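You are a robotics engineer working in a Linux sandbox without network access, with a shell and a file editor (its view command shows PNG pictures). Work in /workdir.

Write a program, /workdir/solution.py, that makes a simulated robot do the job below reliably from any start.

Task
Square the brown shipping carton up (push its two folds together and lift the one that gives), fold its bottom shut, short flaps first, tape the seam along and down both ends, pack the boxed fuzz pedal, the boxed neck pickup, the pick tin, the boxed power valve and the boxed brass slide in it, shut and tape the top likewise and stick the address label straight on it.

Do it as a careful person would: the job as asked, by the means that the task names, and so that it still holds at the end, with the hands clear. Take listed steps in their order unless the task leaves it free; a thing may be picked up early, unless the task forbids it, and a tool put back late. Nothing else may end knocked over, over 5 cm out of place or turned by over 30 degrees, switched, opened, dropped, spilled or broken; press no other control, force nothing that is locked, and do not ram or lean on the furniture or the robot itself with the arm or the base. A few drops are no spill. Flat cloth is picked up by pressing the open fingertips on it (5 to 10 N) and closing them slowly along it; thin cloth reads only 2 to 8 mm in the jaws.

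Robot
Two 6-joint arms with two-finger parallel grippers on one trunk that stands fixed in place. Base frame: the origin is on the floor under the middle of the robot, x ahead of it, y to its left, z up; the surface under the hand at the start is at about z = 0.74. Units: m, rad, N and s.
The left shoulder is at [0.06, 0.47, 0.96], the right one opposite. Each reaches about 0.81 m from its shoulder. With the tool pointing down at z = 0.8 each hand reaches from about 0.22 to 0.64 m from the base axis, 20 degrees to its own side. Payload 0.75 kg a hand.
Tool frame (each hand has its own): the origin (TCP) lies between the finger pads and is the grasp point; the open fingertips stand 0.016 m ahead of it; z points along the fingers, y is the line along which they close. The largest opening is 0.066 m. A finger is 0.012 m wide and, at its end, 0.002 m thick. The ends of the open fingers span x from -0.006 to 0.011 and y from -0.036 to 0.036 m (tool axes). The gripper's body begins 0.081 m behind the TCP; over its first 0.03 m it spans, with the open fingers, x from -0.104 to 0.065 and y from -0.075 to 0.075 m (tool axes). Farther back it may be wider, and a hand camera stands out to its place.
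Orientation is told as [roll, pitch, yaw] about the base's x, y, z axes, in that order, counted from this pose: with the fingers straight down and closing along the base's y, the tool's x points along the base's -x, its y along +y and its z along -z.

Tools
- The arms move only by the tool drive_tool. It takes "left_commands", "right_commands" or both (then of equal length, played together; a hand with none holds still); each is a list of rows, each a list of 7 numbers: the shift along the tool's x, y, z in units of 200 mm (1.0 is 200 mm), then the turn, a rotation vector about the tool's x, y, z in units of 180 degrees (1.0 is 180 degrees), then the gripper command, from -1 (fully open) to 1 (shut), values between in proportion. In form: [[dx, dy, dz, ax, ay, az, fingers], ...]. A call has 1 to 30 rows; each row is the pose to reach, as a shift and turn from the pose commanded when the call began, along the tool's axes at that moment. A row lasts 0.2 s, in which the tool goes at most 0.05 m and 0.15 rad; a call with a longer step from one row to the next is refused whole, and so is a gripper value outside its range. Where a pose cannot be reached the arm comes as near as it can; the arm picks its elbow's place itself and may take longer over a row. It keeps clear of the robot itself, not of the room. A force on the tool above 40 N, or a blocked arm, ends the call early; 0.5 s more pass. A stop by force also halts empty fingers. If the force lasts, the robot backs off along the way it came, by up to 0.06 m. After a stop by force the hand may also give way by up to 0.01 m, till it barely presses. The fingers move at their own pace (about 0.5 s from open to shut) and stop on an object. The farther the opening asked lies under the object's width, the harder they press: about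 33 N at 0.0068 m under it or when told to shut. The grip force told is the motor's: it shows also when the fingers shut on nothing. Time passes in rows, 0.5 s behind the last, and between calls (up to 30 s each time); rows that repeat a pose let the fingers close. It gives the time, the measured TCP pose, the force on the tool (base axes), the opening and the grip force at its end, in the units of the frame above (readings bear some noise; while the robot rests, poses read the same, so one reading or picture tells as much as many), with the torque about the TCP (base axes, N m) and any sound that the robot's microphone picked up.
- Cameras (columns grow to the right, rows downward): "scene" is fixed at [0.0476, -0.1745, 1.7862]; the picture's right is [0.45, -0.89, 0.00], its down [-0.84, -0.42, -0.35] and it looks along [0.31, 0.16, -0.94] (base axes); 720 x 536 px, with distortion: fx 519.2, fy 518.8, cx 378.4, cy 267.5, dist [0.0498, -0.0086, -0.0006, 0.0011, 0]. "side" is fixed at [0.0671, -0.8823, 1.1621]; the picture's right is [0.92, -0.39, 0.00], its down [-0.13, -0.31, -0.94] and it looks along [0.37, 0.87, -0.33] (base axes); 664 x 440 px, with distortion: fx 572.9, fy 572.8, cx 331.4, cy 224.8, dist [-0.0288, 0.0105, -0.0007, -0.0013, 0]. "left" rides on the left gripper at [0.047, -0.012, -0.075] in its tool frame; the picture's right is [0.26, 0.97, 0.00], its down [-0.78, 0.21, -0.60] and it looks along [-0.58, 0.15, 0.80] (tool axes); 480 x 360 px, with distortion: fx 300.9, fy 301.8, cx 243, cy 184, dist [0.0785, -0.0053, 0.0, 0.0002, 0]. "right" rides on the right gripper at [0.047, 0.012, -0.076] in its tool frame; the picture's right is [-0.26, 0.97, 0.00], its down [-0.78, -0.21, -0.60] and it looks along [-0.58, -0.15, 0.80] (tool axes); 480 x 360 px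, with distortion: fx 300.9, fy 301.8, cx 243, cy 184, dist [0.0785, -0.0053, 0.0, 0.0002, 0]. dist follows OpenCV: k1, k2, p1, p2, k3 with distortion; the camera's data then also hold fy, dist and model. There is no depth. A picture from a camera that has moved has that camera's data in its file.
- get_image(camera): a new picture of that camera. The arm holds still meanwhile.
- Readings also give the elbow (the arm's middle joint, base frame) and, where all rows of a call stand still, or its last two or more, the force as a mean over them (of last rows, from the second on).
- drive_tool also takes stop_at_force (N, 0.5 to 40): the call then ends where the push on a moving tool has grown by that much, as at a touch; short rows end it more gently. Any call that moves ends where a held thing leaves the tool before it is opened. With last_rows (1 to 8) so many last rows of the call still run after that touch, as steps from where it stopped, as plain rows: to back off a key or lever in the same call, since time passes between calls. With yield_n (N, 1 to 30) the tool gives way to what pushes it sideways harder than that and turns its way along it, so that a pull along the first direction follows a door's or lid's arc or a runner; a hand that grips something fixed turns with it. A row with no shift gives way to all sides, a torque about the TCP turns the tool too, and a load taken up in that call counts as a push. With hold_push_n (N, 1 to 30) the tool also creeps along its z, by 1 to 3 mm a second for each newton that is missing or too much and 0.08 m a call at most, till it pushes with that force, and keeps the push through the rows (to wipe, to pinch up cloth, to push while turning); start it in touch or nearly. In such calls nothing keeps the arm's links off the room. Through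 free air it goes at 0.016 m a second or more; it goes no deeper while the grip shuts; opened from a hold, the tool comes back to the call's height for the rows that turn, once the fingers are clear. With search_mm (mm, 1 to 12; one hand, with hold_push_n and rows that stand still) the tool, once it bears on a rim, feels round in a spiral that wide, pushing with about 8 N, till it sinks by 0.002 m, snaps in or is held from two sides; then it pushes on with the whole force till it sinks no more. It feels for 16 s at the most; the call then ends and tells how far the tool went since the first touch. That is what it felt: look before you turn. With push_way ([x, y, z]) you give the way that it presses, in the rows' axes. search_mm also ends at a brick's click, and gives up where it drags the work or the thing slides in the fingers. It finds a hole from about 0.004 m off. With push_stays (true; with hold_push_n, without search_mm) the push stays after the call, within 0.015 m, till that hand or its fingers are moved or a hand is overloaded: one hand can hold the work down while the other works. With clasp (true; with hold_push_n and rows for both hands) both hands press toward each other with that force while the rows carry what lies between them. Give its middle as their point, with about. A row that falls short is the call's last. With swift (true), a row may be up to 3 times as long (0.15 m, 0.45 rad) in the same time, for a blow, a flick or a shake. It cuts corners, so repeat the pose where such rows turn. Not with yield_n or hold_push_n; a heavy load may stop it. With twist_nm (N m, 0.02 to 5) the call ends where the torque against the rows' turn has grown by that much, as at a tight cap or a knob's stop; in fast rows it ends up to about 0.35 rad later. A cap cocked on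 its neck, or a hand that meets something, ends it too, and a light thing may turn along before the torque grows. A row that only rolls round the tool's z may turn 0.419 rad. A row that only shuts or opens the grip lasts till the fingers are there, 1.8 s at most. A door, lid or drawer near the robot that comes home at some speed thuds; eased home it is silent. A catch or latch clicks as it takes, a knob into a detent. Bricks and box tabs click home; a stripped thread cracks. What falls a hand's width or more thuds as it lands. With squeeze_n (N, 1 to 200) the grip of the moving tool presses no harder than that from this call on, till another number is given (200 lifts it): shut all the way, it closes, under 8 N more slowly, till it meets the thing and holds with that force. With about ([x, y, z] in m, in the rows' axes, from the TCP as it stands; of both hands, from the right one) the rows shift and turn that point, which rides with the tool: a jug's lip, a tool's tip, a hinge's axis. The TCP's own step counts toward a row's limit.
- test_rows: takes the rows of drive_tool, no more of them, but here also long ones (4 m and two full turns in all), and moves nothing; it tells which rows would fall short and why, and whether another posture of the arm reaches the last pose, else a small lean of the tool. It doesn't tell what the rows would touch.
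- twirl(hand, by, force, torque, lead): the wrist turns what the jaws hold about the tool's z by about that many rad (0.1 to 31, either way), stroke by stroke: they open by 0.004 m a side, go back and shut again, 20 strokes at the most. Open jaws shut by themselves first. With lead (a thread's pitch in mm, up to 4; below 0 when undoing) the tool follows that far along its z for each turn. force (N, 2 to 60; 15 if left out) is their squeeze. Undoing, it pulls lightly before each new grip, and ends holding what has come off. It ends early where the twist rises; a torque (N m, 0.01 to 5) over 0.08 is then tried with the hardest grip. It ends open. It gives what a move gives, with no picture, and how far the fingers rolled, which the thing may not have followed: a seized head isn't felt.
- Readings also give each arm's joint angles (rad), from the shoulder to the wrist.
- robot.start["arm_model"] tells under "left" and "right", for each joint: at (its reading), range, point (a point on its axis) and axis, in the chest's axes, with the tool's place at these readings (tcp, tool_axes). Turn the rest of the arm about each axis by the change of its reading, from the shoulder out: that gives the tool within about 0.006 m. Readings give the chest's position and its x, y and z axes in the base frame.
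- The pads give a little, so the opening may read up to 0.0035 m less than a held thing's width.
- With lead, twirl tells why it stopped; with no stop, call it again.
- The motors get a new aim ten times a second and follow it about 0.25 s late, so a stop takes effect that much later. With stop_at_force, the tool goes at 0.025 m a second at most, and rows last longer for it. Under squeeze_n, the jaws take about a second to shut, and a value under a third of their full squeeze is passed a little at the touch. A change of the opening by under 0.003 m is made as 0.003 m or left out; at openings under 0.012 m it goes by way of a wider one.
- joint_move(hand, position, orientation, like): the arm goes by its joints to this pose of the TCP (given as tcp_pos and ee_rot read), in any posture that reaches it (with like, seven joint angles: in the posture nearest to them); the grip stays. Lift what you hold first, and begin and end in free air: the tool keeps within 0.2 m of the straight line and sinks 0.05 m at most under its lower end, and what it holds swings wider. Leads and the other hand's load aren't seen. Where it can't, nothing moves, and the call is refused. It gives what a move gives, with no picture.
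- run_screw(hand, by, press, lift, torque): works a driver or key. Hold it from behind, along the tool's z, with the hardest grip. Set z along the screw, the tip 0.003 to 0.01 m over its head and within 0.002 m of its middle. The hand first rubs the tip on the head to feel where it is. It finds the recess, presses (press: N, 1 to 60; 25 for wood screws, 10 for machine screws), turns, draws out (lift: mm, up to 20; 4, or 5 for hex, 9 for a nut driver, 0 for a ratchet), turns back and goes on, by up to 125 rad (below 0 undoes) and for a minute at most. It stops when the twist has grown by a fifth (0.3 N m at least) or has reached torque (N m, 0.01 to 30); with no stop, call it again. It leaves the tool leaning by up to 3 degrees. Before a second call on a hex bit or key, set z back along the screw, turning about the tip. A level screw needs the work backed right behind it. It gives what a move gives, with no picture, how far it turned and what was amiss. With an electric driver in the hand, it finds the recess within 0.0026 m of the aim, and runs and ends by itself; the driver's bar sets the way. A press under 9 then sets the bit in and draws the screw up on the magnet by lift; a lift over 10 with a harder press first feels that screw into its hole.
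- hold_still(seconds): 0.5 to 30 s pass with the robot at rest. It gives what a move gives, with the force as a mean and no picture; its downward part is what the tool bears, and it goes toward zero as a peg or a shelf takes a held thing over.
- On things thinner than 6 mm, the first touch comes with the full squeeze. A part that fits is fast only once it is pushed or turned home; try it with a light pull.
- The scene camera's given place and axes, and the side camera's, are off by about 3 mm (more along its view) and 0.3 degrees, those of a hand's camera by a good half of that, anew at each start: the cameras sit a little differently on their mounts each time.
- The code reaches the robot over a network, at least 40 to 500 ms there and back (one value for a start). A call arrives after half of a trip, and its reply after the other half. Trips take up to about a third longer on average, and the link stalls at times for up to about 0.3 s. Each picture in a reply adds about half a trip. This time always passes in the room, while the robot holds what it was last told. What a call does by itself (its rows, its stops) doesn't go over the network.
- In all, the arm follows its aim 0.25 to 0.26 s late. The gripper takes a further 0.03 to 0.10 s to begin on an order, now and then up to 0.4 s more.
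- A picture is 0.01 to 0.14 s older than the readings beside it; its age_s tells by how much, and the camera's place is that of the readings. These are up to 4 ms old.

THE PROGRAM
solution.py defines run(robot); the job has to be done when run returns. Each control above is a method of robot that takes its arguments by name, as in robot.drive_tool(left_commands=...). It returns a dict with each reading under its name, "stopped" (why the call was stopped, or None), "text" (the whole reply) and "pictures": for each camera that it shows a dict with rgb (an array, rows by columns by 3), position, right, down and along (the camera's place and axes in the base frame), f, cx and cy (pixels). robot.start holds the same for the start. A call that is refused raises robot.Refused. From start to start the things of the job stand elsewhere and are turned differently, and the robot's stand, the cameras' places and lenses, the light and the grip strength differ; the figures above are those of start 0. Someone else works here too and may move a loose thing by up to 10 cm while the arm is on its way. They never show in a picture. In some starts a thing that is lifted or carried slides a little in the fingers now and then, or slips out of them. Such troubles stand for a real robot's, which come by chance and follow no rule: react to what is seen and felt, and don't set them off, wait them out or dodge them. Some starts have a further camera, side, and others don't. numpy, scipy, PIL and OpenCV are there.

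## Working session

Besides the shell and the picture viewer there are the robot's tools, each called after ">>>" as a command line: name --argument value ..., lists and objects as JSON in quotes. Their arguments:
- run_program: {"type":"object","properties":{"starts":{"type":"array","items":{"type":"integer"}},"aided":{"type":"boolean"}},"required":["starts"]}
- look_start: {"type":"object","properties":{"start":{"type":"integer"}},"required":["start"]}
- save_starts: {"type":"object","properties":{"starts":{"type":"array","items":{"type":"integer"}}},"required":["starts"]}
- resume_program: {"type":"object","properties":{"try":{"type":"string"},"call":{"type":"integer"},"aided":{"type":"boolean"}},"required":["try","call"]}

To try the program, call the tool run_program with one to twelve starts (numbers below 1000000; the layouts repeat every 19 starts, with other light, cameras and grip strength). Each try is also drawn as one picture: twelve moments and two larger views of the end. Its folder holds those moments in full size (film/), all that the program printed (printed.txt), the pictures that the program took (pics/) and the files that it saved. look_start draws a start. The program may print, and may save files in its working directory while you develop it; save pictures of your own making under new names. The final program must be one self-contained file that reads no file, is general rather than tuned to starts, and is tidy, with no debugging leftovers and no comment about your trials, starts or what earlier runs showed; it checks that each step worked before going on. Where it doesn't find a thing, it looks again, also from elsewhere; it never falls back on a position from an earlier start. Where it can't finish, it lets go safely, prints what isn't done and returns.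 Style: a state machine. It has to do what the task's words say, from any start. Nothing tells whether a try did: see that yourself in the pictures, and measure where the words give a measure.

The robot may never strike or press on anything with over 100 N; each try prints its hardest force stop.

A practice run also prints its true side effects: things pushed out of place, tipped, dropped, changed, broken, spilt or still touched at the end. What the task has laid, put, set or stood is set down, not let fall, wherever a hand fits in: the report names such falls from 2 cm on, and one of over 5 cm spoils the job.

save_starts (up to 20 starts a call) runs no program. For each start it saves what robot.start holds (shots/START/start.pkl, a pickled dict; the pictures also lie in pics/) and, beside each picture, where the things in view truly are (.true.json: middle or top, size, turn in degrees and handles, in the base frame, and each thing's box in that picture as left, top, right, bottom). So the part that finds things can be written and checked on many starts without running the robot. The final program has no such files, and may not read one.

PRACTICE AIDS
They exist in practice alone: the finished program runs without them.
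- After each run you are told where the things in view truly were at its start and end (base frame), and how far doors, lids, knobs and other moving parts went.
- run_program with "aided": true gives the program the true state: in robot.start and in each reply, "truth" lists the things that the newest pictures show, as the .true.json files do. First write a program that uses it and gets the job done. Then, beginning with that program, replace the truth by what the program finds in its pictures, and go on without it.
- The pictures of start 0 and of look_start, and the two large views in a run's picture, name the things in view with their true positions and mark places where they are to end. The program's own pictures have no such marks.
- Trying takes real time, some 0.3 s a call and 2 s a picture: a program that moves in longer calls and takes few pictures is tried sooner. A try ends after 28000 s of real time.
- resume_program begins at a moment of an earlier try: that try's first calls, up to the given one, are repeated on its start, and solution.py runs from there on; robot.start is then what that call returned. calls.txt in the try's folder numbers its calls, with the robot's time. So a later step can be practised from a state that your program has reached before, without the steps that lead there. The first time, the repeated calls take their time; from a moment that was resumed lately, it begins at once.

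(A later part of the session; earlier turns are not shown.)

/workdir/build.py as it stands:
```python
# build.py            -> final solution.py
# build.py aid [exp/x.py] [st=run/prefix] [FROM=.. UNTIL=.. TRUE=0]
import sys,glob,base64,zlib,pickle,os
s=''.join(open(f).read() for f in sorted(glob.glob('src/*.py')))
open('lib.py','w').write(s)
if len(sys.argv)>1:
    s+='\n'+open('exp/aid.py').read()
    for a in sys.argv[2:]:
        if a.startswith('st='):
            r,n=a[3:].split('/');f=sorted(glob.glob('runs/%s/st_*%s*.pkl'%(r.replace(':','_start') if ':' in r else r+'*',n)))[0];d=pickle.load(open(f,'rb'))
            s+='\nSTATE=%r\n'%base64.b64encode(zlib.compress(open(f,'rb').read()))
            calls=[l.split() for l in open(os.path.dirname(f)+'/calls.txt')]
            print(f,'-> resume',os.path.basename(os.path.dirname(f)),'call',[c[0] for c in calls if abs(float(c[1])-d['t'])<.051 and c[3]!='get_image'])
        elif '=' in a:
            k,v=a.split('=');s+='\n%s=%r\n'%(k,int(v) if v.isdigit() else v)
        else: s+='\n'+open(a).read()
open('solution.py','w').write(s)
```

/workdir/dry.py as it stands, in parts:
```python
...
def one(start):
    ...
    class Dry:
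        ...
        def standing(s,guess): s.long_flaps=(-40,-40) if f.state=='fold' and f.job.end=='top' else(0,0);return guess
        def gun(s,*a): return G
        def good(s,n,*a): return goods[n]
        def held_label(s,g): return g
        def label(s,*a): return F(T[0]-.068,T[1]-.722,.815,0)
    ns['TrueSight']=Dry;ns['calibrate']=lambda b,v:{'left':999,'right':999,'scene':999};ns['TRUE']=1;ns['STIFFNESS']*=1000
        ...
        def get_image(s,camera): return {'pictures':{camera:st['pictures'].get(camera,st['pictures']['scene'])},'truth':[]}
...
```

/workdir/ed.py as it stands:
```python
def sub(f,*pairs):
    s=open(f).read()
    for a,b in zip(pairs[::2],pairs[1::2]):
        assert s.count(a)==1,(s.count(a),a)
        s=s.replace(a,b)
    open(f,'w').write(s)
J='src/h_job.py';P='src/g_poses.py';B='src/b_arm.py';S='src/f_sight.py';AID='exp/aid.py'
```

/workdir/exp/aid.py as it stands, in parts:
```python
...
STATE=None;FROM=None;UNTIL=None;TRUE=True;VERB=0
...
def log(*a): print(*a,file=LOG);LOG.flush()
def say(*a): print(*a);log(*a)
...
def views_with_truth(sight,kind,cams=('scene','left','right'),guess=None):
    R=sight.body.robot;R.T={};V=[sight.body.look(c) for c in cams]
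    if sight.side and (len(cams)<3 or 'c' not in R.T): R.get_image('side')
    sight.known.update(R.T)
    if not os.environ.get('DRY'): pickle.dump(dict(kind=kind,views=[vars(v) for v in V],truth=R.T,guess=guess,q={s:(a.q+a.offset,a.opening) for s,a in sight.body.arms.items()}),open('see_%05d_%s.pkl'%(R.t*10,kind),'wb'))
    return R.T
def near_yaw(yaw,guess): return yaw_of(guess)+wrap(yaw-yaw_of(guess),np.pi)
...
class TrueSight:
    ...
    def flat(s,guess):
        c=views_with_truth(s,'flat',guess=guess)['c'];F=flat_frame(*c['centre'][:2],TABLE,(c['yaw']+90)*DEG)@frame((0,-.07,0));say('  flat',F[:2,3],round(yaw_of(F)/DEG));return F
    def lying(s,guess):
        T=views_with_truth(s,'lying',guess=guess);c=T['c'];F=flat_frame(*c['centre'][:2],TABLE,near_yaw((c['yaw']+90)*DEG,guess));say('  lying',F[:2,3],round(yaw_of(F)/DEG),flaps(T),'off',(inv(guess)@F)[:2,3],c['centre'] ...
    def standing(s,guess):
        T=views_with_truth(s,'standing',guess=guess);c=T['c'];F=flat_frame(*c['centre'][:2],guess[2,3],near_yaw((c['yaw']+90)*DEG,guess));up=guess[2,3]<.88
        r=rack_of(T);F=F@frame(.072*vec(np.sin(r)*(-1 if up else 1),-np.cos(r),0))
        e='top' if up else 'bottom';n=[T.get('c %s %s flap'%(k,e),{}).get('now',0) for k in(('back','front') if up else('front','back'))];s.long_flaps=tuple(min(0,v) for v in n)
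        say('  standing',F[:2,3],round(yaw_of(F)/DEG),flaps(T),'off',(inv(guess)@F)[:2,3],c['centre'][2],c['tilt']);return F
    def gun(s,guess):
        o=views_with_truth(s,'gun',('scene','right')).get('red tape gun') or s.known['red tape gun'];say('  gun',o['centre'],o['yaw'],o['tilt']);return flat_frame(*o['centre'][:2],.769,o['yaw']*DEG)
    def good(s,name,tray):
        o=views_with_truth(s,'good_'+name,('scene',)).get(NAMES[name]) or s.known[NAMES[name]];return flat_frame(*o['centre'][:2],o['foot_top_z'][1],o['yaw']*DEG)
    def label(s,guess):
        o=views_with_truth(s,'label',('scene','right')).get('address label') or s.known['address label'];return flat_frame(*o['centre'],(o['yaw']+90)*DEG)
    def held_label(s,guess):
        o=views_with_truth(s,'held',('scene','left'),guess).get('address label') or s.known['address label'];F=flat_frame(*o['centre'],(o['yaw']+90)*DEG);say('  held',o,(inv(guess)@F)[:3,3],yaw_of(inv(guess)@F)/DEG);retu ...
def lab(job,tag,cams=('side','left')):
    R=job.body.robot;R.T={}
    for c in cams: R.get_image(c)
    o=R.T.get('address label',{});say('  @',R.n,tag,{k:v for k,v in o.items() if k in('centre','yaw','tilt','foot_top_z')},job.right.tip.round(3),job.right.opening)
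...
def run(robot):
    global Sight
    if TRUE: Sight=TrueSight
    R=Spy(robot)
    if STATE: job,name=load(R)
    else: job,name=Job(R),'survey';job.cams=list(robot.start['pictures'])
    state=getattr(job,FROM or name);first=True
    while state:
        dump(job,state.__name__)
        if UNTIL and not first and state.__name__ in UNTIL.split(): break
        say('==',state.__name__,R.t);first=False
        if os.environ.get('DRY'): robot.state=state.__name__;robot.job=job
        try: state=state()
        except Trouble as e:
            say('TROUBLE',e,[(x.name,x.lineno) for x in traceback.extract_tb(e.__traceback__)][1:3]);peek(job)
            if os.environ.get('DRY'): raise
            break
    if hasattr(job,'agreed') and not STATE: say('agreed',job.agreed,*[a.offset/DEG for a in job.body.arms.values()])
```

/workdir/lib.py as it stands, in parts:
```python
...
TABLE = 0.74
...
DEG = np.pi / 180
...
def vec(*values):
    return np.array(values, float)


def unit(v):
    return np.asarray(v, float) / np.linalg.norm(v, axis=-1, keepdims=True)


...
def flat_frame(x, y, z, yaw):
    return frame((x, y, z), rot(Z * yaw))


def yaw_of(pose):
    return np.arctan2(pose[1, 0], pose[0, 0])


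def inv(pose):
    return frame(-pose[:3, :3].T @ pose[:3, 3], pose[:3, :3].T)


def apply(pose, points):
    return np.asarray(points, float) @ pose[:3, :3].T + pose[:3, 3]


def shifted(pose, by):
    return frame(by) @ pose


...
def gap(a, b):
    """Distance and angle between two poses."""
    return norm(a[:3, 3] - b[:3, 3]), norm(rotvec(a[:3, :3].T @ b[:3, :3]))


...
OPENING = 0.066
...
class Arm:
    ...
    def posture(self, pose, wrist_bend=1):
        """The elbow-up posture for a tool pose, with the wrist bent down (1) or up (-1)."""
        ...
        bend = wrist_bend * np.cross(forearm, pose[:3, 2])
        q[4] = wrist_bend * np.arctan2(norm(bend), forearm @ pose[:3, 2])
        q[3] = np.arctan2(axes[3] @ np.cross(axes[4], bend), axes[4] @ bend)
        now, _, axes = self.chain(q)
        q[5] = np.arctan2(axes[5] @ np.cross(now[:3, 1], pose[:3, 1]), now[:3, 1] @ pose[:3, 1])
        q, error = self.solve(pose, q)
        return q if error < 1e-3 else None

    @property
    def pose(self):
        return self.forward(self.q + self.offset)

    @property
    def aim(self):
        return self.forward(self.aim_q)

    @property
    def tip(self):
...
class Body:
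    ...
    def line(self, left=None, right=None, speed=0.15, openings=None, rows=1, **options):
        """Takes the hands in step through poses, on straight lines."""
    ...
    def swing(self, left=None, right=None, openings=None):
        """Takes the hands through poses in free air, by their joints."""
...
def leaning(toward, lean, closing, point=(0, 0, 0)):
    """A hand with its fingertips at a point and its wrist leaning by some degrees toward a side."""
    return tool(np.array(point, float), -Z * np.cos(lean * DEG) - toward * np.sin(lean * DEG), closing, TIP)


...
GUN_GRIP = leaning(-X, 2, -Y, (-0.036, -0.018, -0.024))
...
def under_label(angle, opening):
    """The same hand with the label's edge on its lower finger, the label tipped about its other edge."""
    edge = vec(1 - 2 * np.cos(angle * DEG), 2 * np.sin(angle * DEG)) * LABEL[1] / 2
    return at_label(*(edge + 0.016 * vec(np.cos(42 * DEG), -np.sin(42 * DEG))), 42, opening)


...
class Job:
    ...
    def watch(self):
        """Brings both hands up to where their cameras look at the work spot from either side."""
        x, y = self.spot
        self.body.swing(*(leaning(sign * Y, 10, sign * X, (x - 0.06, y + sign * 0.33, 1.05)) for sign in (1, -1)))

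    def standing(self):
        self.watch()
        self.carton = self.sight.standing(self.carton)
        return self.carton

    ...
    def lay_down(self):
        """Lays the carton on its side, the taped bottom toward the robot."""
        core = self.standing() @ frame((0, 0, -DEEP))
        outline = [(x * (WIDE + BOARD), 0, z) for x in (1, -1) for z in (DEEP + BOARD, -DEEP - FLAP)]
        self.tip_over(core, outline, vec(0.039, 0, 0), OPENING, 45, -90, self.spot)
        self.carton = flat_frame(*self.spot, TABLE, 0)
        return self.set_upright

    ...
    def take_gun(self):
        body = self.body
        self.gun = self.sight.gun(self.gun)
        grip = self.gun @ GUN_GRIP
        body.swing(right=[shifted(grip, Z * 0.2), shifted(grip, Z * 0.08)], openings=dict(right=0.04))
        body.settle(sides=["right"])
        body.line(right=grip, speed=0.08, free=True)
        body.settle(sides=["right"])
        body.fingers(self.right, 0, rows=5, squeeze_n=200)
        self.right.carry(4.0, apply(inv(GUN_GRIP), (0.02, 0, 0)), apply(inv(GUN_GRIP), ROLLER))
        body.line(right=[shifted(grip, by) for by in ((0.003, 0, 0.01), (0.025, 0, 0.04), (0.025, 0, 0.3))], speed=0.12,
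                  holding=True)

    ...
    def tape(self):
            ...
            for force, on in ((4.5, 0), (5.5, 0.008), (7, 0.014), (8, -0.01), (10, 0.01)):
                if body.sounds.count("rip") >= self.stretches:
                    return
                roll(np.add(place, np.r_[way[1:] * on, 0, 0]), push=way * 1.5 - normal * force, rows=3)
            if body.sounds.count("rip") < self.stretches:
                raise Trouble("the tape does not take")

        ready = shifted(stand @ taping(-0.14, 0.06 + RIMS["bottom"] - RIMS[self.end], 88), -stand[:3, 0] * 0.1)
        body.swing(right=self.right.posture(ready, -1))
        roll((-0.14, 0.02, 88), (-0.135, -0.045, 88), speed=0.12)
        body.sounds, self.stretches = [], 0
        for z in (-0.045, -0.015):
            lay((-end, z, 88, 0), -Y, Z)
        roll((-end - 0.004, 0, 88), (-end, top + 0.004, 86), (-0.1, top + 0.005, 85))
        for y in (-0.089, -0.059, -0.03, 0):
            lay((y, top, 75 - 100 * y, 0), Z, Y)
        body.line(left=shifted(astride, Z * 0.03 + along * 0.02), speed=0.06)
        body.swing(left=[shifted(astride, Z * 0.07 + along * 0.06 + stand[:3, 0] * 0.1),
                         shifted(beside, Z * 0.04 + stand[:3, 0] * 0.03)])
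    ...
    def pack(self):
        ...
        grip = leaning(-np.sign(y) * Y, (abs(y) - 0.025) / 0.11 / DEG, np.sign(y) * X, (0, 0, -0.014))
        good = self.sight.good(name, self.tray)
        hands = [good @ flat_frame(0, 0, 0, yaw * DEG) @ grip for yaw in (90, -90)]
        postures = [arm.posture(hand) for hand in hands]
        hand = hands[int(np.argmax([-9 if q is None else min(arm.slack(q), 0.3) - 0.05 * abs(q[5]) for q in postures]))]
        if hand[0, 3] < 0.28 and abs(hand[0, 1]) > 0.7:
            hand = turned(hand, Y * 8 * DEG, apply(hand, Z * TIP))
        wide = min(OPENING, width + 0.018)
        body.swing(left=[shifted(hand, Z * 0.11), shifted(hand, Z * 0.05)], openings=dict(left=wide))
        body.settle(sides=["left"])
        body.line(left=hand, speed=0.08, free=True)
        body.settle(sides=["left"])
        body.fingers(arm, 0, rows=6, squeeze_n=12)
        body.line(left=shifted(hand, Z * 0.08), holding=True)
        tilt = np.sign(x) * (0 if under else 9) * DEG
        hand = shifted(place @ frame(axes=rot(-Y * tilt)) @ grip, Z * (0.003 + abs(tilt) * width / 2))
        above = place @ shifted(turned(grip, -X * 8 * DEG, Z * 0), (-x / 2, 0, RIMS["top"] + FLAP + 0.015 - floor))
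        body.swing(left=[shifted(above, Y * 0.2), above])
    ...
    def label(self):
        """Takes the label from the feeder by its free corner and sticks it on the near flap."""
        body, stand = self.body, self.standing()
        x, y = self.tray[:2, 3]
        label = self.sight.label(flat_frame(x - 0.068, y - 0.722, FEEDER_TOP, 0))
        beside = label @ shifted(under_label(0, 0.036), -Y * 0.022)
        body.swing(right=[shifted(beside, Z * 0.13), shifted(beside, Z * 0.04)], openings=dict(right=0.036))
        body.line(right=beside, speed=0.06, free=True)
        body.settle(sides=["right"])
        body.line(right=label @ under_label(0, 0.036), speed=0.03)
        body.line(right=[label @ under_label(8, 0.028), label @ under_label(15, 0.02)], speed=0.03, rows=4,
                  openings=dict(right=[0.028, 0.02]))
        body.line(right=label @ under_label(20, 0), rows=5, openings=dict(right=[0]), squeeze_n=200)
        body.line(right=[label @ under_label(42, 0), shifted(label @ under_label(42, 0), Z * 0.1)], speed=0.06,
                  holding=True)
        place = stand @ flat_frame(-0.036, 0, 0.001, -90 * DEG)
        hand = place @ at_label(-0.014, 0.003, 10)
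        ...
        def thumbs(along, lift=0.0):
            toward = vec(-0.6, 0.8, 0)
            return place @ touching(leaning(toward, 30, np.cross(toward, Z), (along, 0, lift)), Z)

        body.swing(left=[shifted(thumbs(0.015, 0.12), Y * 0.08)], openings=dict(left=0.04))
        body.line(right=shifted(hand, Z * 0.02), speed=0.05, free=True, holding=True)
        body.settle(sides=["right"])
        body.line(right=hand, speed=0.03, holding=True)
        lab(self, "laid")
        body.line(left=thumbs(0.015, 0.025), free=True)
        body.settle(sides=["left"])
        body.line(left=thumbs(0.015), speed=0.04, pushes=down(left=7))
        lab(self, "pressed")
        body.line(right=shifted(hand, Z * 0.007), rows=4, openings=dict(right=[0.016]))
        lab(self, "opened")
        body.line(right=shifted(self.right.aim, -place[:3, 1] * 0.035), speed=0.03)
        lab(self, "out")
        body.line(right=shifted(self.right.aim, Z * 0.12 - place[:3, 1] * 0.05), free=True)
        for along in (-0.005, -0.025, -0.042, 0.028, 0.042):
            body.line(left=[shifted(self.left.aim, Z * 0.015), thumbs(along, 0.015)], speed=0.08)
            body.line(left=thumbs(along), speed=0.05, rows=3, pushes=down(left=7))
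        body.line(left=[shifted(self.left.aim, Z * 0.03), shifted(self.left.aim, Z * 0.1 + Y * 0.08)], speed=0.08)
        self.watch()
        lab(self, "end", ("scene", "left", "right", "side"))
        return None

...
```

View /workdir/v/a.png

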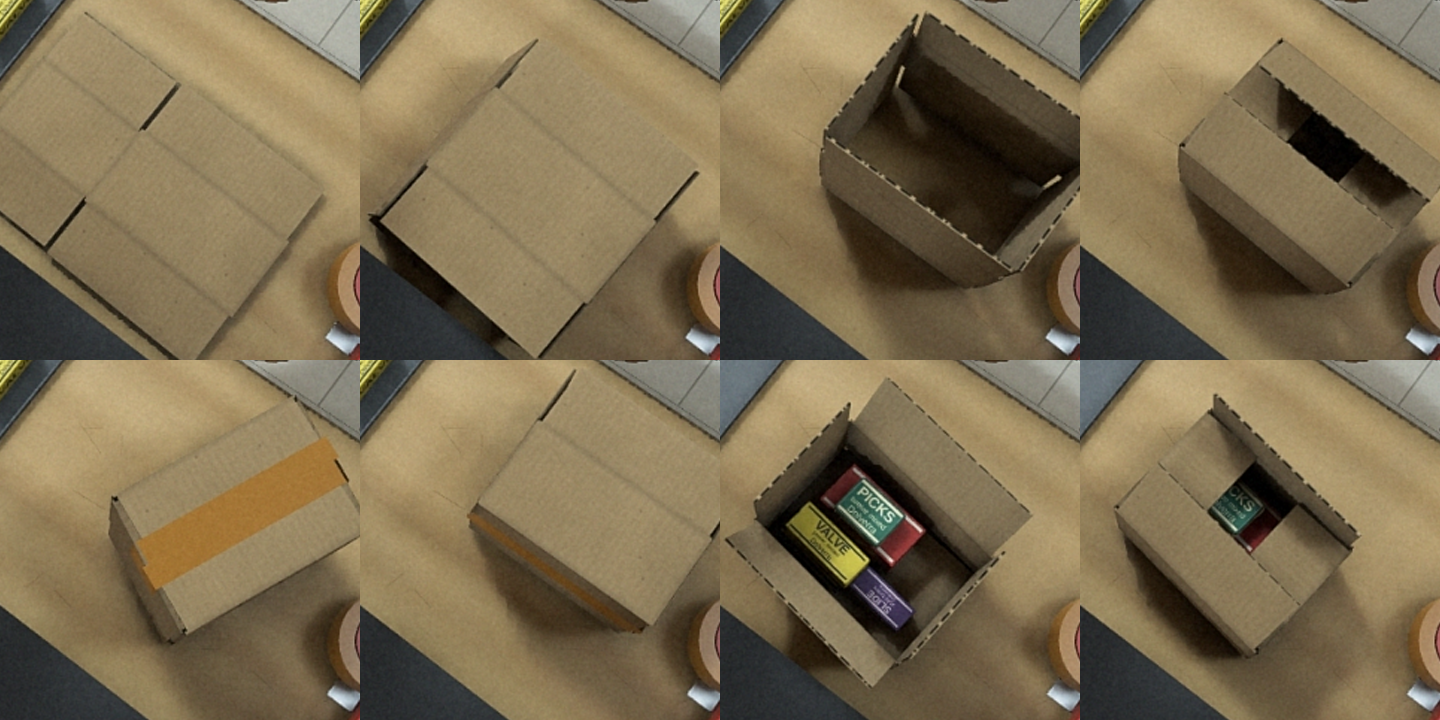

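```bash
cd /workdir && python3 - <<'E'
from ed import *
sub(B,'''    @property
    def pose(self):''','''    def peering(self, hand, target, distance):
        """Shifts a hand so that its camera sees a target above the fingers, from a distance."""
        camera = hand @ self.camera
        return shifted(hand, target - apply(camera, unit((0, -0.3, 1)) * distance))

    @property
    def pose(self):''')
sub(J,'''        x, y = self.spot
        self.body.swing(*(leaning(sign * Y, 10, sign * X, (x - 0.06, y + sign * 0.33, 1.05)) for sign in (1, -1)))
''','''        target = vec(*self.spot, 0.8) if self.carton is None else self.carton[:3, 3].clip(None, (9, 9, 0.86))
        self.body.swing(*(arm.peering(leaning(arm.sign * Y, 25, arm.sign * X), target, 0.47 - (target[2] - TABLE) / 5)
                          for arm in (self.left, self.right)), openings=dict(left=OPENING, right=OPENING))
''',
'''        self.gun = self.sight.gun(self.gun)
        grip = self.gun @ GUN_GRIP
        body.swing(right=[shifted(grip, Z * 0.2), shifted(grip, Z * 0.08)], openings=dict(right=0.04))
''','''        body.swing(right=self.right.peering(self.gun @ GUN_GRIP, apply(self.gun, (0, 0, 0)), 0.3))
        self.gun = self.sight.gun(self.gun)
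        grip = self.gun @ GUN_GRIP
        body.swing(right=shifted(grip, Z * 0.08), openings=dict(right=0.04))
''',
'''        body.swing(right=self.right.posture(ready, -1))
''','''        body.swing(right=self.right.posture(ready, -1))
        self.sight.held_gun(self.right.pose @ inv(GUN_GRIP))
''',
'''        body.swing(left=[shifted(hand, Z * 0.11), shifted(hand, Z * 0.05)], openings=dict(left=wide))
''','''        body.swing(left=arm.peering(hand, good[:3, 3], 0.19))
        hand = self.sight.good(name, good, True) @ inv(good) @ hand
        body.line(left=shifted(hand, Z * 0.04), openings=dict(left=wide), free=True)
''',
'''        body.swing(right=[shifted(beside, Z * 0.13), shifted(beside, Z * 0.04)], openings=dict(right=0.036))
        body.line(right=beside, speed=0.06, free=True)
''','''        body.swing(right=[shifted(beside, Z * 0.13), shifted(beside, Z * 0.05 - Y * 0.04)])
        label = self.sight.label(label)
        beside = label @ shifted(under_label(0, 0.036), -Y * 0.022)
        body.line(right=[shifted(beside, Z * 0.03), beside], speed=0.06, free=True, openings=dict(right=0.036))
''',
'        lab(self, "laid")\n','','        lab(self, "pressed")\n','','        lab(self, "opened")\n','','        lab(self, "out")\n','',
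'''        self.watch()
        lab(self, "end", ("scene", "left", "right", "side"))
''','''        self.standing()
''')
sub(AID,'''    def good(s,name,tray):
        o=views_with_truth(s,'good_'+name,('scene',)).get(NAMES[name]) or s.known[NAMES[name]];return flat_frame(*o['centre'][:2],o['foot_top_z'][1],o['yaw']*DEG)
''','''    def good(s,name,guess,near=False):
        o=(views_with_truth(s,'good_'+name,('left',),guess).get(NAMES[name]) if near else None) or s.known[NAMES[name]];F=flat_frame(*o['centre'][:2],o['foot_top_z'][1],o['yaw']*DEG)
        if near:
            F=flat_frame(*F[:3,3],near_yaw(yaw_of(F),guess))
            if gap(F,guess)[0]>.003: say('  MOVED',name,F[:3,3]-guess[:3,3])
        return F
    def held_gun(s,guess):
        o=views_with_truth(s,'heldgun',('scene','right'),guess).get('red tape gun');log('  heldgun',o,guess[:3,3]);return guess
''',
"if sight.side and (len(cams)<3 or 'c' not in R.T): R.get_image('side')","if sight.side and len(cams)==3 and 'c' not in R.T: R.get_image('side')",
"say('  held',o,","log('  held',o,",
"say('  standing',","log('  standing',","say('  lying',","log('  lying',","say('  gun',","log('  gun',","say('  flat',","log('  flat',","say('==',state.__name__,R.t)","log('==',state.__name__,R.t)",
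"    if hasattr(job,'agreed') and not STATE: say(","    if hasattr(job,'agreed') and not STATE: log(")
sub('dry.py','''        def held_label(s,g): return g''','''        def held_label(s,g): return g
        def held_gun(s,g): return g''')
E
python3 build.py aid; SRC=1 python3 dry.py 0 2 4 6 8 13 | cut -c1-250
```

```text
start 0 [0.33  0.322] dry ok: 650 s, 291 calls
    square r-finger-gun 2@758
    tape r-gun-platform -0@943
    set_upright l-cam-slide 6@816
    tapeT r-gun-platform -0@943
    labelT r-finger-feeder -0@1069; hands 1@1094
start 2 [0.38  0.222] dry ok: 653 s, 291 calls
    labelT r-finger-feeder -0@1069; hands 1@1094
start 4 [0.48  0.322] dry ok: 656 s, 291 calls
    set_upright r-rail-gun 4@813
    labelT r-finger-feeder -0@1069; hands 1@1094
start 6 [0.33  0.372] dry ok: 652 s, 291 calls
    set_upright r-rail-gun 4@813
    labelT r-finger-feeder -0@1069; hands 1@1094
start 8 [0.43  0.422] dry ok: 664 s, 291 calls
    set_upright r-rail-gun 4@813; r-cam-gun 1@817
    labelT r-finger-feeder -0@1069; hands 1@1094
start 13 [0.43  0.222] dry ok: 654 s, 291 calls
    labelT r-finger-feeder -0@1069; hands 1@1094
758 body.both(apart(0.01, -0.003), speed=0.03)
813 body.both(hands(core), speed=0.03, pushes=squeeze(core, 2))
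816 body.both(hands(tipped(1), lift=-0.002), speed=0.04, pushes=squeeze(goal, 6))
817 body.both(hands(tipped(1), 0.02), speed=0.05, free=True)
943 body.line(right=[shifted(grip, (0.025, 0, 0.04)), shifted(grip, (0.003, 0, 0.015))], speed
1069 body.line(right=label @ under_label(0, 0.036), speed=0.03)
1094 body.line(right=shifted(hand, Z * 0.007), rows=4, openings=dict(right=[0.016]))
```

>>> run_program --starts '[0,2,4,8,13]' --aided true

```text
start 0: the program crashed; ended at 55 s after 45 calls; force stops 0; side effects: none; picture: runs/067_start0/film.png
truly, at the start (base frame, m): brown shipping carton middle [0.329, 0.079, 0.742], turned -97.0 degrees; boxed fuzz pedal middle [0.415, 0.357, 0.768], turned -88.0 degrees; brown shipping carton inside top [0.285, 0.085, 0.813], turned -97.0 degrees; boxed neck pickup middle [0.332, 0.362, 0.759], turned -93.0 degrees; pick tin middle [0.25, 0.372, 0.754], turned -85.0 degrees; boxed power valve middle [0.395, 0.259, 0.762], turned 1.0 degrees; boxed brass slide middle [0.265, 0.27, 0.759], turned -4.0 degrees; address label middle [0.262, -0.4, 0.815], turned -90.0 degrees; label feeder middle [0.3, -0.4, 0.777], turned -90.0 degrees; blue tour t-shirt middle [0.541, -0.537, 0.786], its own corners (two of the hem, then the upper outer ends) [[0.584, -0.438, 0.742], [0.565, -0.47, 0.741], [0.502, -0.44, 0.771], [0.515, -0.441, 0.744]], the middle of its top edge [0.52, -0.595, 0.819], 12% lying open; order tray middle [0.33, 0.322, 0.746], turned -90.0 degrees; red tape gun middle [0.328, -0.246, 0.769], turned 6.0 degrees; patch plug middle [0.448, 0.466, 0.75], turned -90.0 degrees; patch plug middle [0.448, 0.506, 0.75], turned -90.0 degrees; brown shipping carton left bottom flap middle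 [0.251, 0.119, 0.748], turned to 0.0 degrees (shut 90.0, open 0.0); brown shipping carton left wall middle [0.333, 0.109, 0.748], turned to 2.0 degrees (shut 90.0, open 0.0)
truly, at the end (base frame, m): boxed fuzz pedal middle [0.415, 0.357, 0.768], turned -88.0 degrees; brown shipping carton inside top [0.28, 0.087, 0.813], turned -91.0 degrees; boxed neck pickup middle [0.332, 0.362, 0.759], turned -93.0 degrees; pick tin middle [0.25, 0.372, 0.754], turned -85.0 degrees; boxed power valve middle [0.395, 0.259, 0.762], turned 1.0 degrees; boxed brass slide middle [0.265, 0.27, 0.759], turned -4.0 degrees; address label middle [0.262, -0.4, 0.815], turned -90.0 degrees; red tape gun middle [0.328, -0.246, 0.769], turned 6.0 degrees; order tray middle [0.33, 0.322, 0.746], turned -90.0 degrees; label feeder middle [0.3, -0.4, 0.777], turned -90.0 degrees; brown shipping carton right wall middle [0.322, -0.084, 0.744], turned to 2.0 degrees (shut 90.0, open 0.0); brown shipping carton left wall middle [0.326, 0.116, 0.748], turned to 2.0 degrees (shut 90.0, open 0.0); brown shipping carton left bottom flap middle [0.243, 0.118, 0.748], turned to 0.0 degrees (shut 90.0, open 0.0); brown shipping carton right bottom flap middle [0.239, -0.082, 0.744], turned to -0.0 degrees (shut 90.0, open 0.0); brown shipping carton back wall middle [0.322, -0.054, 0.751], turned to 178.0 degrees (shut 90.0, open 0.0); brown shipping carton back bottom flap middle [0.236, -0.052, 0.751], turned to 0.0 degrees (shut 90.0, open 0.0)
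truly, parts that move: brown shipping carton left bottom flap turns from 90 (shut) to 0 (open) degrees: 0 at the start, 0 to 0 on the way, 0 at the end; brown shipping carton left wall turns from 90 (shut) to 0 (open) degrees: 2 at the start, 2 to 2 on the way, 2 at the end; brown shipping carton left top flap turns from 90 (shut) to 0 (open) degrees: 0 at the start, 0 to 0 on the way, 0 at the end; brown shipping carton back top flap turns from 90 (shut) to 0 (open) degrees: 0 at the start, 0 to 0 on the way, 0 at the end; brown shipping carton right top flap turns from 90 (shut) to 0 (open) degrees: -0 at the start, -0 to -0 on the way, -0 at the end; brown shipping carton front top flap turns from 90 (shut) to 0 (open) degrees: 0 at the start, 0 to 0 on the way, 0 at the end; brown shipping carton right wall turns from 90 (shut) to 0 (open) degrees: 2 at the start, 2 to 2 on the way, 2 at the end; brown shipping carton back wall turns from 90 (shut) to 0 (open) degrees: 178 at the start, 178 to 178 on the way, 178 at the end
Traceback (most recent call last):
  File "solution.py", line 1205, in run
    try: state=state()
               ~~~~~^^
  File "solution.py", line 724, in centre
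    flat = self.carton = self.sight.flat(self.carton)
                         ~~~~~~~~~~~~~~~^^^^^^^^^^^^^
  File "solution.py", line 1157, in flat
    c=views_with_truth(s,'flat',guess=guess)['c'];F=flat_frame(*c['centre'][:2],TABLE,(c['yaw']+90)*DEG)@frame((0,-.07,0));log('  flat',F[:2,3],round(yaw_of(F)/DEG));return F
      ~~~~~~~~~~~~~~~~~~~~~~~~~~~~~~~~~~~~~~^^^^^
KeyError: 'c'

start 2: the program ran to its end; ended at 179 s after 126 calls; force stops 0; side effects: mo carton front bottom is still touched; picture: runs/067_start2/film.png
truly, at the start (base frame, m): brown shipping carton middle [0.337, -0.022, 0.742], turned -77.0 degrees; boxed fuzz pedal middle [0.465, 0.257, 0.768], turned -88.0 degrees; brown shipping carton inside top [0.294, -0.033, 0.813], turned -77.0 degrees; boxed neck pickup middle [0.382, 0.262, 0.759], turned -93.0 degrees; pick tin middle [0.3, 0.272, 0.754], turned -85.0 degrees; boxed power valve middle [0.445, 0.159, 0.762], turned 1.0 degrees; boxed brass slide middle [0.315, 0.17, 0.759], turned -4.0 degrees; address label middle [0.312, -0.5, 0.815], turned -90.0 degrees; order tray middle [0.38, 0.222, 0.746], turned -90.0 degrees; brown shipping carton left top flap middle [0.41, 0.026, 0.748], turned to 0.0 degrees (shut 90.0, open 0.0); brown shipping carton left wall middle [0.33, 0.007, 0.748], turned to 2.0 degrees (shut 90.0, open 0.0); brown shipping carton front top flap middle [0.421, -0.002, 0.742], turned to 0.0 degrees (shut 90.0, open 0.0); patch plug middle [0.498, 0.366, 0.75], turned -90.0 degrees; brown shipping carton left bottom flap middle [0.25, -0.012, 0.748], turned to 0.0 degrees (shut 90.0, open 0.0); brown shipping carton front bottom flap middle [0.253, -0.042, 0.742], turned to 0.0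 degrees (shut 90.0, open 0.0); patch plug middle [0.498, 0.406, 0.75], turned -90.0 degrees
truly, at the end (base frame, m): brown shipping carton middle [0.387, 0.005, 0.891], turned -99.0 degrees; boxed fuzz pedal middle [0.465, 0.257, 0.768], turned -88.0 degrees; brown shipping carton inside top [0.459, -0.024, 0.925], turned -99.0 degrees; boxed neck pickup middle [0.382, 0.262, 0.759], turned -93.0 degrees; pick tin middle [0.3, 0.272, 0.754], turned -85.0 degrees; boxed power valve middle [0.445, 0.159, 0.762], turned 1.0 degrees; boxed brass slide middle [0.315, 0.17, 0.759], turned -4.0 degrees; address label middle [0.312, -0.5, 0.815], turned -90.0 degrees; brown shipping carton right bottom flap middle [0.445, -0.086, 0.916], turned to 56.9 degrees (shut 90.0, open 0.0); brown shipping carton front bottom flap middle [0.373, -0.032, 0.966], turned to -24.9 degrees (shut 90.0, open 0.0); brown shipping carton left bottom flap middle [0.474, 0.039, 0.986], turned to 52.3 degrees (shut 90.0, open 0.0); brown shipping carton right wall middle [0.445, -0.081, 0.844], turned to 99.7 degrees (shut 90.0, open 0.0); brown shipping carton left wall middle [0.473, 0.097, 0.939], turned to 99.7 degrees (shut 90.0, open 0.0); brown shipping carton back bottom flap middle [0.537, -0.031, 0.967], turned to -9.2 degrees (shut 90.0, open 0.0); brown shipping carton right top flap middle [0.444, -0.041, 0.772], turned to 1.4 degrees (shut 90.0, open 0.0); brown shipping carton front top flap middle [0.381, 0.047, 0.816], turned to -7.4 degrees (shut 90.0, open 0.0)
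truly, parts that move: brown shipping carton left top flap turns from 90 (shut) to 0 (open) degrees: 0 at the start, 0 to 0 on the way, 0 at the end; brown shipping carton left wall turns from 90 (shut) to 0 (open) degrees: 2 at the start, 2 to 135 on the way, 99.7 at the end; brown shipping carton front top flap turns from 90 (shut) to 0 (open) degrees: 0 at the start, -7.4 to 0.1 on the way, -7.4 at the end; brown shipping carton left bottom flap turns from 90 (shut) to 0 (open) degrees: 0 at the start, 0 to 104.3 on the way, 52.3 at the end; brown shipping carton front bottom flap turns from 90 (shut) to 0 (open) degrees: 0 at the start, -25 to 46 on the way, -24.9 at the end; brown shipping carton back bottom flap turns from 90 (shut) to 0 (open) degrees: 0 at the start, -9.3 to 0 on the way, -9.2 at the end; brown shipping carton back wall turns from 90 (shut) to 0 (open) degrees: 178 at the start, 45 to 178 on the way, 91.9 at the end; brown shipping carton right bottom flap turns from 90 (shut) to 0 (open) degrees: -0 at the start, -0 to 109.6 on the way, 56.9 at the end
TROUBLE stopped in row 14 (left hand): the arm was blocked; the commanded pose is now the measured one [('fold', 891), ('line', 336)]
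  @ 126  backB=-9 frontB=-25 frontT=-7 leftB=52 leftW=100 rightB=57 rightT=1 rightW=100 | [0.387, 0.005, 0.891] -99.0 94

start 4: the program ran to its end; ended at 191 s after 129 calls; force stops 0; side effects: mo carton left bottom is still touched; mo carton right bottom is still touched; mo carton front bottom is still touched; picture: runs/067_start4/film.png
truly, at the start (base frame, m): brown shipping carton middle [0.488, 0.078, 0.742], turned -85.0 degrees; boxed fuzz pedal middle [0.565, 0.357, 0.768], turned -88.0 degrees; brown shipping carton inside top [0.444, 0.074, 0.813], turned -85.0 degrees; boxed neck pickup middle [0.482, 0.362, 0.759], turned -93.0 degrees; pick tin middle [0.4, 0.372, 0.754], turned -85.0 degrees; boxed power valve middle [0.545, 0.259, 0.762], turned 1.0 degrees; boxed brass slide middle [0.415, 0.27, 0.759], turned -4.0 degrees; address label middle [0.412, -0.4, 0.815], turned -90.0 degrees; brown shipping carton left bottom flap middle [0.403, 0.1, 0.748], turned to 0.0 degrees (shut 90.0, open 0.0); order tray middle [0.48, 0.322, 0.746], turned -90.0 degrees; brown shipping carton front bottom flap middle [0.402, 0.07, 0.742], turned to 0.0 degrees (shut 90.0, open 0.0); brown shipping carton left wall middle [0.485, 0.108, 0.748], turned to 2.0 degrees (shut 90.0, open 0.0); brown shipping carton back bottom flap middle [0.414, -0.07, 0.751], turned to 0.0 degrees (shut 90.0, open 0.0); brown shipping carton left top flap middle [0.567, 0.115, 0.748], turned to 0.0 degrees (shut 90.0, open 0.0); brown shipping carton back wall middle [0.5, -0.062, 0.751], turned to 178.0 degrees (shut 90.0, open 0.0); brown shipping carton front top flap middle [0.574, 0.085, 0.742], turned to 0.0 degrees (shut 90.0, open 0.0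)
truly, at the end (base frame, m): brown shipping carton middle [0.358, -0.037, 0.861], turned -73.0 degrees; boxed fuzz pedal middle [0.565, 0.357, 0.768], turned -88.0 degrees; brown shipping carton inside top [0.427, -0.017, 0.906], turned -73.0 degrees; boxed neck pickup middle [0.482, 0.362, 0.759], turned -93.0 degrees; pick tin middle [0.4, 0.372, 0.754], turned -85.0 degrees; boxed power valve middle [0.545, 0.259, 0.762], turned 1.0 degrees; boxed brass slide middle [0.415, 0.27, 0.759], turned -4.0 degrees; address label middle [0.412, -0.4, 0.815], turned -90.0 degrees; brown shipping carton left bottom flap middle [0.407, 0.043, 0.912], turned to 83.5 degrees (shut 90.0, open 0.0); brown shipping carton right bottom flap middle [0.449, -0.083, 0.911], turned to 84.8 degrees (shut 90.0, open 0.0); brown shipping carton front bottom flap middle [0.351, -0.039, 0.947], turned to -11.9 degrees (shut 90.0, open 0.0); brown shipping carton left wall middle [0.399, 0.077, 0.861], turned to 86.8 degrees (shut 90.0, open 0.0); brown shipping carton right wall middle [0.457, -0.118, 0.861], turned to 86.8 degrees (shut 90.0, open 0.0); brown shipping carton back bottom flap middle [0.507, 0.0, 0.946], turned to -15.7 degrees (shut 90.0, open 0.0); brown shipping carton back wall middle [0.498, -0.003, 0.861], turned to 93.2 degrees (shut 90.0, open 0.0); brown shipping carton left top flap middle [0.399, 0.077, 0.779], turned to 0.0 degrees (shut 90.0, open 0.0)
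truly, parts that move: brown shipping carton left bottom flap turns from 90 (shut) to 0 (open) degrees: 0 at the start, 0 to 83.5 on the way, 83.5 at the end; brown shipping carton front bottom flap turns from 90 (shut) to 0 (open) degrees: 0 at the start, -30.4 to 0.1 on the way, -11.9 at the end; brown shipping carton left wall turns from 90 (shut) to 0 (open) degrees: 2 at the start, 2 to 135 on the way, 86.8 at the end; brown shipping carton back bottom flap turns from 90 (shut) to 0 (open) degrees: 0 at the start, -31 to 0 on the way, -15.7 at the end; brown shipping carton left top flap turns from 90 (shut) to 0 (open) degrees: 0 at the start, 0 to 0 on the way, 0 at the end; brown shipping carton back wall turns from 90 (shut) to 0 (open) degrees: 178 at the start, 45 to 178 on the way, 93.2 at the end; brown shipping carton front top flap turns from 90 (shut) to 0 (open) degrees: 0 at the start, -0.1 to 0 on the way, -0.1 at the end; brown shipping carton right bottom flap turns from 90 (shut) to 0 (open) degrees: -0 at the start, -0 to 84.8 on the way, 84.8 at the end
TROUBLE the right hand cannot reach along its way [('fold', 895), ('line', 334)]
  @ 129  backB=-16 backW=93 frontB=-12 leftB=84 leftW=87 rightB=85 rightW=87 | [0.358, -0.037, 0.861] -73.0 90

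start 8: the program ran to its end; ended at 249 s after 179 calls; force stops 0; side effects: mo carton back bottom is still touched; mo carton front bottom is still touched; mo gun is still touched; picture: runs/067_start8/film.png
truly, at the start (base frame, m): brown shipping carton middle [0.403, 0.162, 0.742], turned -70.0 degrees; boxed fuzz pedal middle [0.515, 0.457, 0.768], turned -88.0 degrees; brown shipping carton inside top [0.361, 0.147, 0.813], turned -70.0 degrees; boxed neck pickup middle [0.432, 0.462, 0.759], turned -93.0 degrees; pick tin middle [0.35, 0.472, 0.754], turned -85.0 degrees; boxed power valve middle [0.495, 0.359, 0.762], turned 1.0 degrees; boxed brass slide middle [0.365, 0.37, 0.759], turned -4.0 degrees; address label middle [0.362, -0.3, 0.815], turned -90.0 degrees; brown shipping carton back bottom flap middle [0.368, 0.001, 0.751], turned to 0.0 degrees (shut 90.0, open 0.0); brown shipping carton back wall middle [0.45, 0.03, 0.751], turned to 178.0 degrees (shut 90.0, open 0.0); brown shipping carton front bottom flap middle [0.322, 0.133, 0.742], turned to 0.0 degrees (shut 90.0, open 0.0); red tape gun middle [0.43, -0.147, 0.769], turned 6.0 degrees; brown shipping carton left bottom flap middle [0.315, 0.163, 0.748], turned to 0.0 degrees (shut 90.0, open 0.0); brown shipping carton back top flap middle [0.531, 0.059, 0.751], turned to 0.0 degrees (shut 90.0, open 0.0); brown shipping carton left wall middle [0.393, 0.19, 0.748], turned to 2.0 degrees (shut 90.0, open 0.0); order tray middle [0.43, 0.422, 0.746], turned -90.0 degrees
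truly, at the end (base frame, m): brown shipping carton middle [0.345, -0.028, 0.861], turned -24.0 degrees; boxed fuzz pedal middle [0.515, 0.457, 0.768], turned -88.0 degrees; brown shipping carton inside top [0.374, 0.037, 0.906], turned -24.0 degrees; boxed neck pickup middle [0.432, 0.462, 0.759], turned -93.0 degrees; pick tin middle [0.35, 0.472, 0.754], turned -85.0 degrees; boxed power valve middle [0.495, 0.359, 0.762], turned 1.0 degrees; boxed brass slide middle [0.365, 0.37, 0.759], turned -4.0 degrees; address label middle [0.362, -0.3, 0.815], turned -90.0 degrees; brown shipping carton left bottom flap middle [0.317, 0.062, 0.908], turned to 90.0 degrees (shut 90.0, open 0.0); brown shipping carton left wall middle [0.285, 0.078, 0.861], turned to 87.2 degrees (shut 90.0, open 0.0); red tape gun middle [0.493, 0.032, 1.008], turned 74.0 degrees; brown shipping carton front bottom flap middle [0.36, 0.004, 0.912], turned to 90.3 degrees (shut 90.0, open 0.0); brown shipping carton back bottom flap middle [0.395, 0.067, 0.912], turned to 90.3 degrees (shut 90.0, open 0.0); brown shipping carton back wall middle [0.41, 0.1, 0.861], turned to 92.8 degrees (shut 90.0, open 0.0); brown shipping carton right bottom flap middle [0.438, 0.01, 0.908], turned to 90.0 degrees (shut 90.0, open 0.0); brown shipping carton left top flap middle [0.285, 0.078, 0.779], turned to 0.0 degrees (shut 90.0, open 0.0)
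truly, parts that move: brown shipping carton back bottom flap turns from 90 (shut) to 0 (open) degrees: 0 at the start, -1.4 to 90.3 on the way, 90.3 at the end; brown shipping carton back wall turns from 90 (shut) to 0 (open) degrees: 178 at the start, 45 to 178 on the way, 92.8 at the end; brown shipping carton front bottom flap turns from 90 (shut) to 0 (open) degrees: 0 at the start, -1.4 to 90.3 on the way, 90.3 at the end; brown shipping carton left bottom flap turns from 90 (shut) to 0 (open) degrees: 0 at the start, 0 to 112.6 on the way, 90 at the end; brown shipping carton back top flap turns from 90 (shut) to 0 (open) degrees: 0 at the start, 0 to 0 on the way, 0 at the end; brown shipping carton left wall turns from 90 (shut) to 0 (open) degrees: 2 at the start, 2 to 135 on the way, 87.2 at the end; brown shipping carton left top flap turns from 90 (shut) to 0 (open) degrees: 0 at the start, 0 to 0 on the way, 0 at the end; brown shipping carton front top flap turns from 90 (shut) to 0 (open) degrees: 0 at the start, -0.5 to 2.1 on the way, 2.1 at the end
TROUBLE the tape does not take [('tape', 983), ('lay', 975)]
  @ 179  backB=90 backW=93 frontB=90 leftB=90 leftW=87 rightB=90 | [0.345, -0.028, 0.861] -24.0 90

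start 13: the program ran to its end; ended at 207 s after 132 calls; force stops 0; side effects: none; picture: runs/067_start13/film.png
truly, at the start (base frame, m): brown shipping carton middle [0.441, -0.011, 0.742], turned -88.0 degrees; boxed fuzz pedal middle [0.515, 0.257, 0.768], turned -88.0 degrees; brown shipping carton inside top [0.396, -0.012, 0.813], turned -88.0 degrees; boxed neck pickup middle [0.432, 0.262, 0.759], turned -93.0 degrees; pick tin middle [0.35, 0.272, 0.754], turned -85.0 degrees; boxed power valve middle [0.495, 0.159, 0.762], turned 1.0 degrees; boxed brass slide middle [0.365, 0.17, 0.759], turned -4.0 degrees; address label middle [0.362, -0.5, 0.815], turned -90.0 degrees; brown shipping carton back bottom flap middle [0.358, -0.153, 0.751], turned to 0.0 degrees (shut 90.0, open 0.0); order tray middle [0.43, 0.222, 0.746], turned -90.0 degrees; brown shipping carton back wall middle [0.445, -0.151, 0.751], turned to 178.0 degrees (shut 90.0, open 0.0); brown shipping carton front bottom flap middle [0.354, -0.013, 0.742], turned to 0.0 degrees (shut 90.0, open 0.0); brown shipping carton left bottom flap middle [0.357, 0.017, 0.748], turned to 0.0 degrees (shut 90.0, open 0.0); brown shipping carton left wall middle [0.44, 0.019, 0.748], turned to 2.0 degrees (shut 90.0, open 0.0); brown shipping carton back top flap middle [0.531, -0.148, 0.751], turned to 0.0 degrees (shut 90.0, open 0.0); brown shipping carton front top flap middle [0.527, -0.009, 0.742], turned to 0.0 degrees (shut 90.0, open 0.0)
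truly, at the end (base frame, m): brown shipping carton middle [0.327, -0.023, 0.861], turned -102.0 degrees; boxed fuzz pedal middle [0.515, 0.257, 0.768], turned -88.0 degrees; brown shipping carton inside top [0.397, -0.038, 0.906], turned -102.0 degrees; boxed neck pickup middle [0.432, 0.262, 0.759], turned -93.0 degrees; pick tin middle [0.35, 0.272, 0.754], turned -85.0 degrees; boxed power valve middle [0.495, 0.159, 0.762], turned 1.0 degrees; boxed brass slide middle [0.365, 0.17, 0.759], turned -4.0 degrees; address label middle [0.362, -0.5, 0.815], turned -90.0 degrees; brown shipping carton right bottom flap middle [0.383, -0.106, 0.913], turned to 82.3 degrees (shut 90.0, open 0.0); brown shipping carton left bottom flap middle [0.409, 0.025, 0.909], turned to 87.7 degrees (shut 90.0, open 0.0); brown shipping carton right wall middle [0.375, -0.14, 0.861], turned to 88.0 degrees (shut 90.0, open 0.0); brown shipping carton back bottom flap middle [0.467, -0.058, 0.948], turned to -1.4 degrees (shut 90.0, open 0.0); brown shipping carton front bottom flap middle [0.347, -0.027, 0.941], turned to 35.1 degrees (shut 90.0, open 0.0); brown shipping carton left wall middle [0.418, 0.059, 0.861], turned to 88.0 degrees (shut 90.0, open 0.0); brown shipping carton back wall middle [0.466, -0.058, 0.861], turned to 92.0 degrees (shut 90.0, open 0.0); brown shipping carton right top flap middle [0.376, -0.14, 0.779], turned to 0.1 degrees (shut 90.0, open 0.0)
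truly, parts that move: brown shipping carton back bottom flap turns from 90 (shut) to 0 (open) degrees: 0 at the start, -1.5 to 0 on the way, -1.4 at the end; brown shipping carton back wall turns from 90 (shut) to 0 (open) degrees: 178 at the start, 45 to 178 on the way, 92 at the end; brown shipping carton front bottom flap turns from 90 (shut) to 0 (open) degrees: 0 at the start, -1.4 to 75.9 on the way, 35.1 at the end; brown shipping carton left bottom flap turns from 90 (shut) to 0 (open) degrees: 0 at the start, 0 to 116.5 on the way, 87.7 at the end; brown shipping carton left wall turns from 90 (shut) to 0 (open) degrees: 2 at the start, 2 to 135 on the way, 88 at the end; brown shipping carton back top flap turns from 90 (shut) to 0 (open) degrees: 0 at the start, 0 to 0 on the way, 0 at the end; brown shipping carton front top flap turns from 90 (shut) to 0 (open) degrees: 0 at the start, -22.6 to 0.3 on the way, -22.6 at the end; brown shipping carton right bottom flap turns from 90 (shut) to 0 (open) degrees: -0 at the start, -0 to 113.3 on the way, 82.3 at the end
TROUBLE the left hand cannot reach its goal [('turn_to_tape', 919), ('turn', 910)]
  @ 132  backB=-1 backW=92 frontB=35 leftB=88 leftW=88 rightB=82 rightW=88 | [0.327, -0.023, 0.861] -102.0 90
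```

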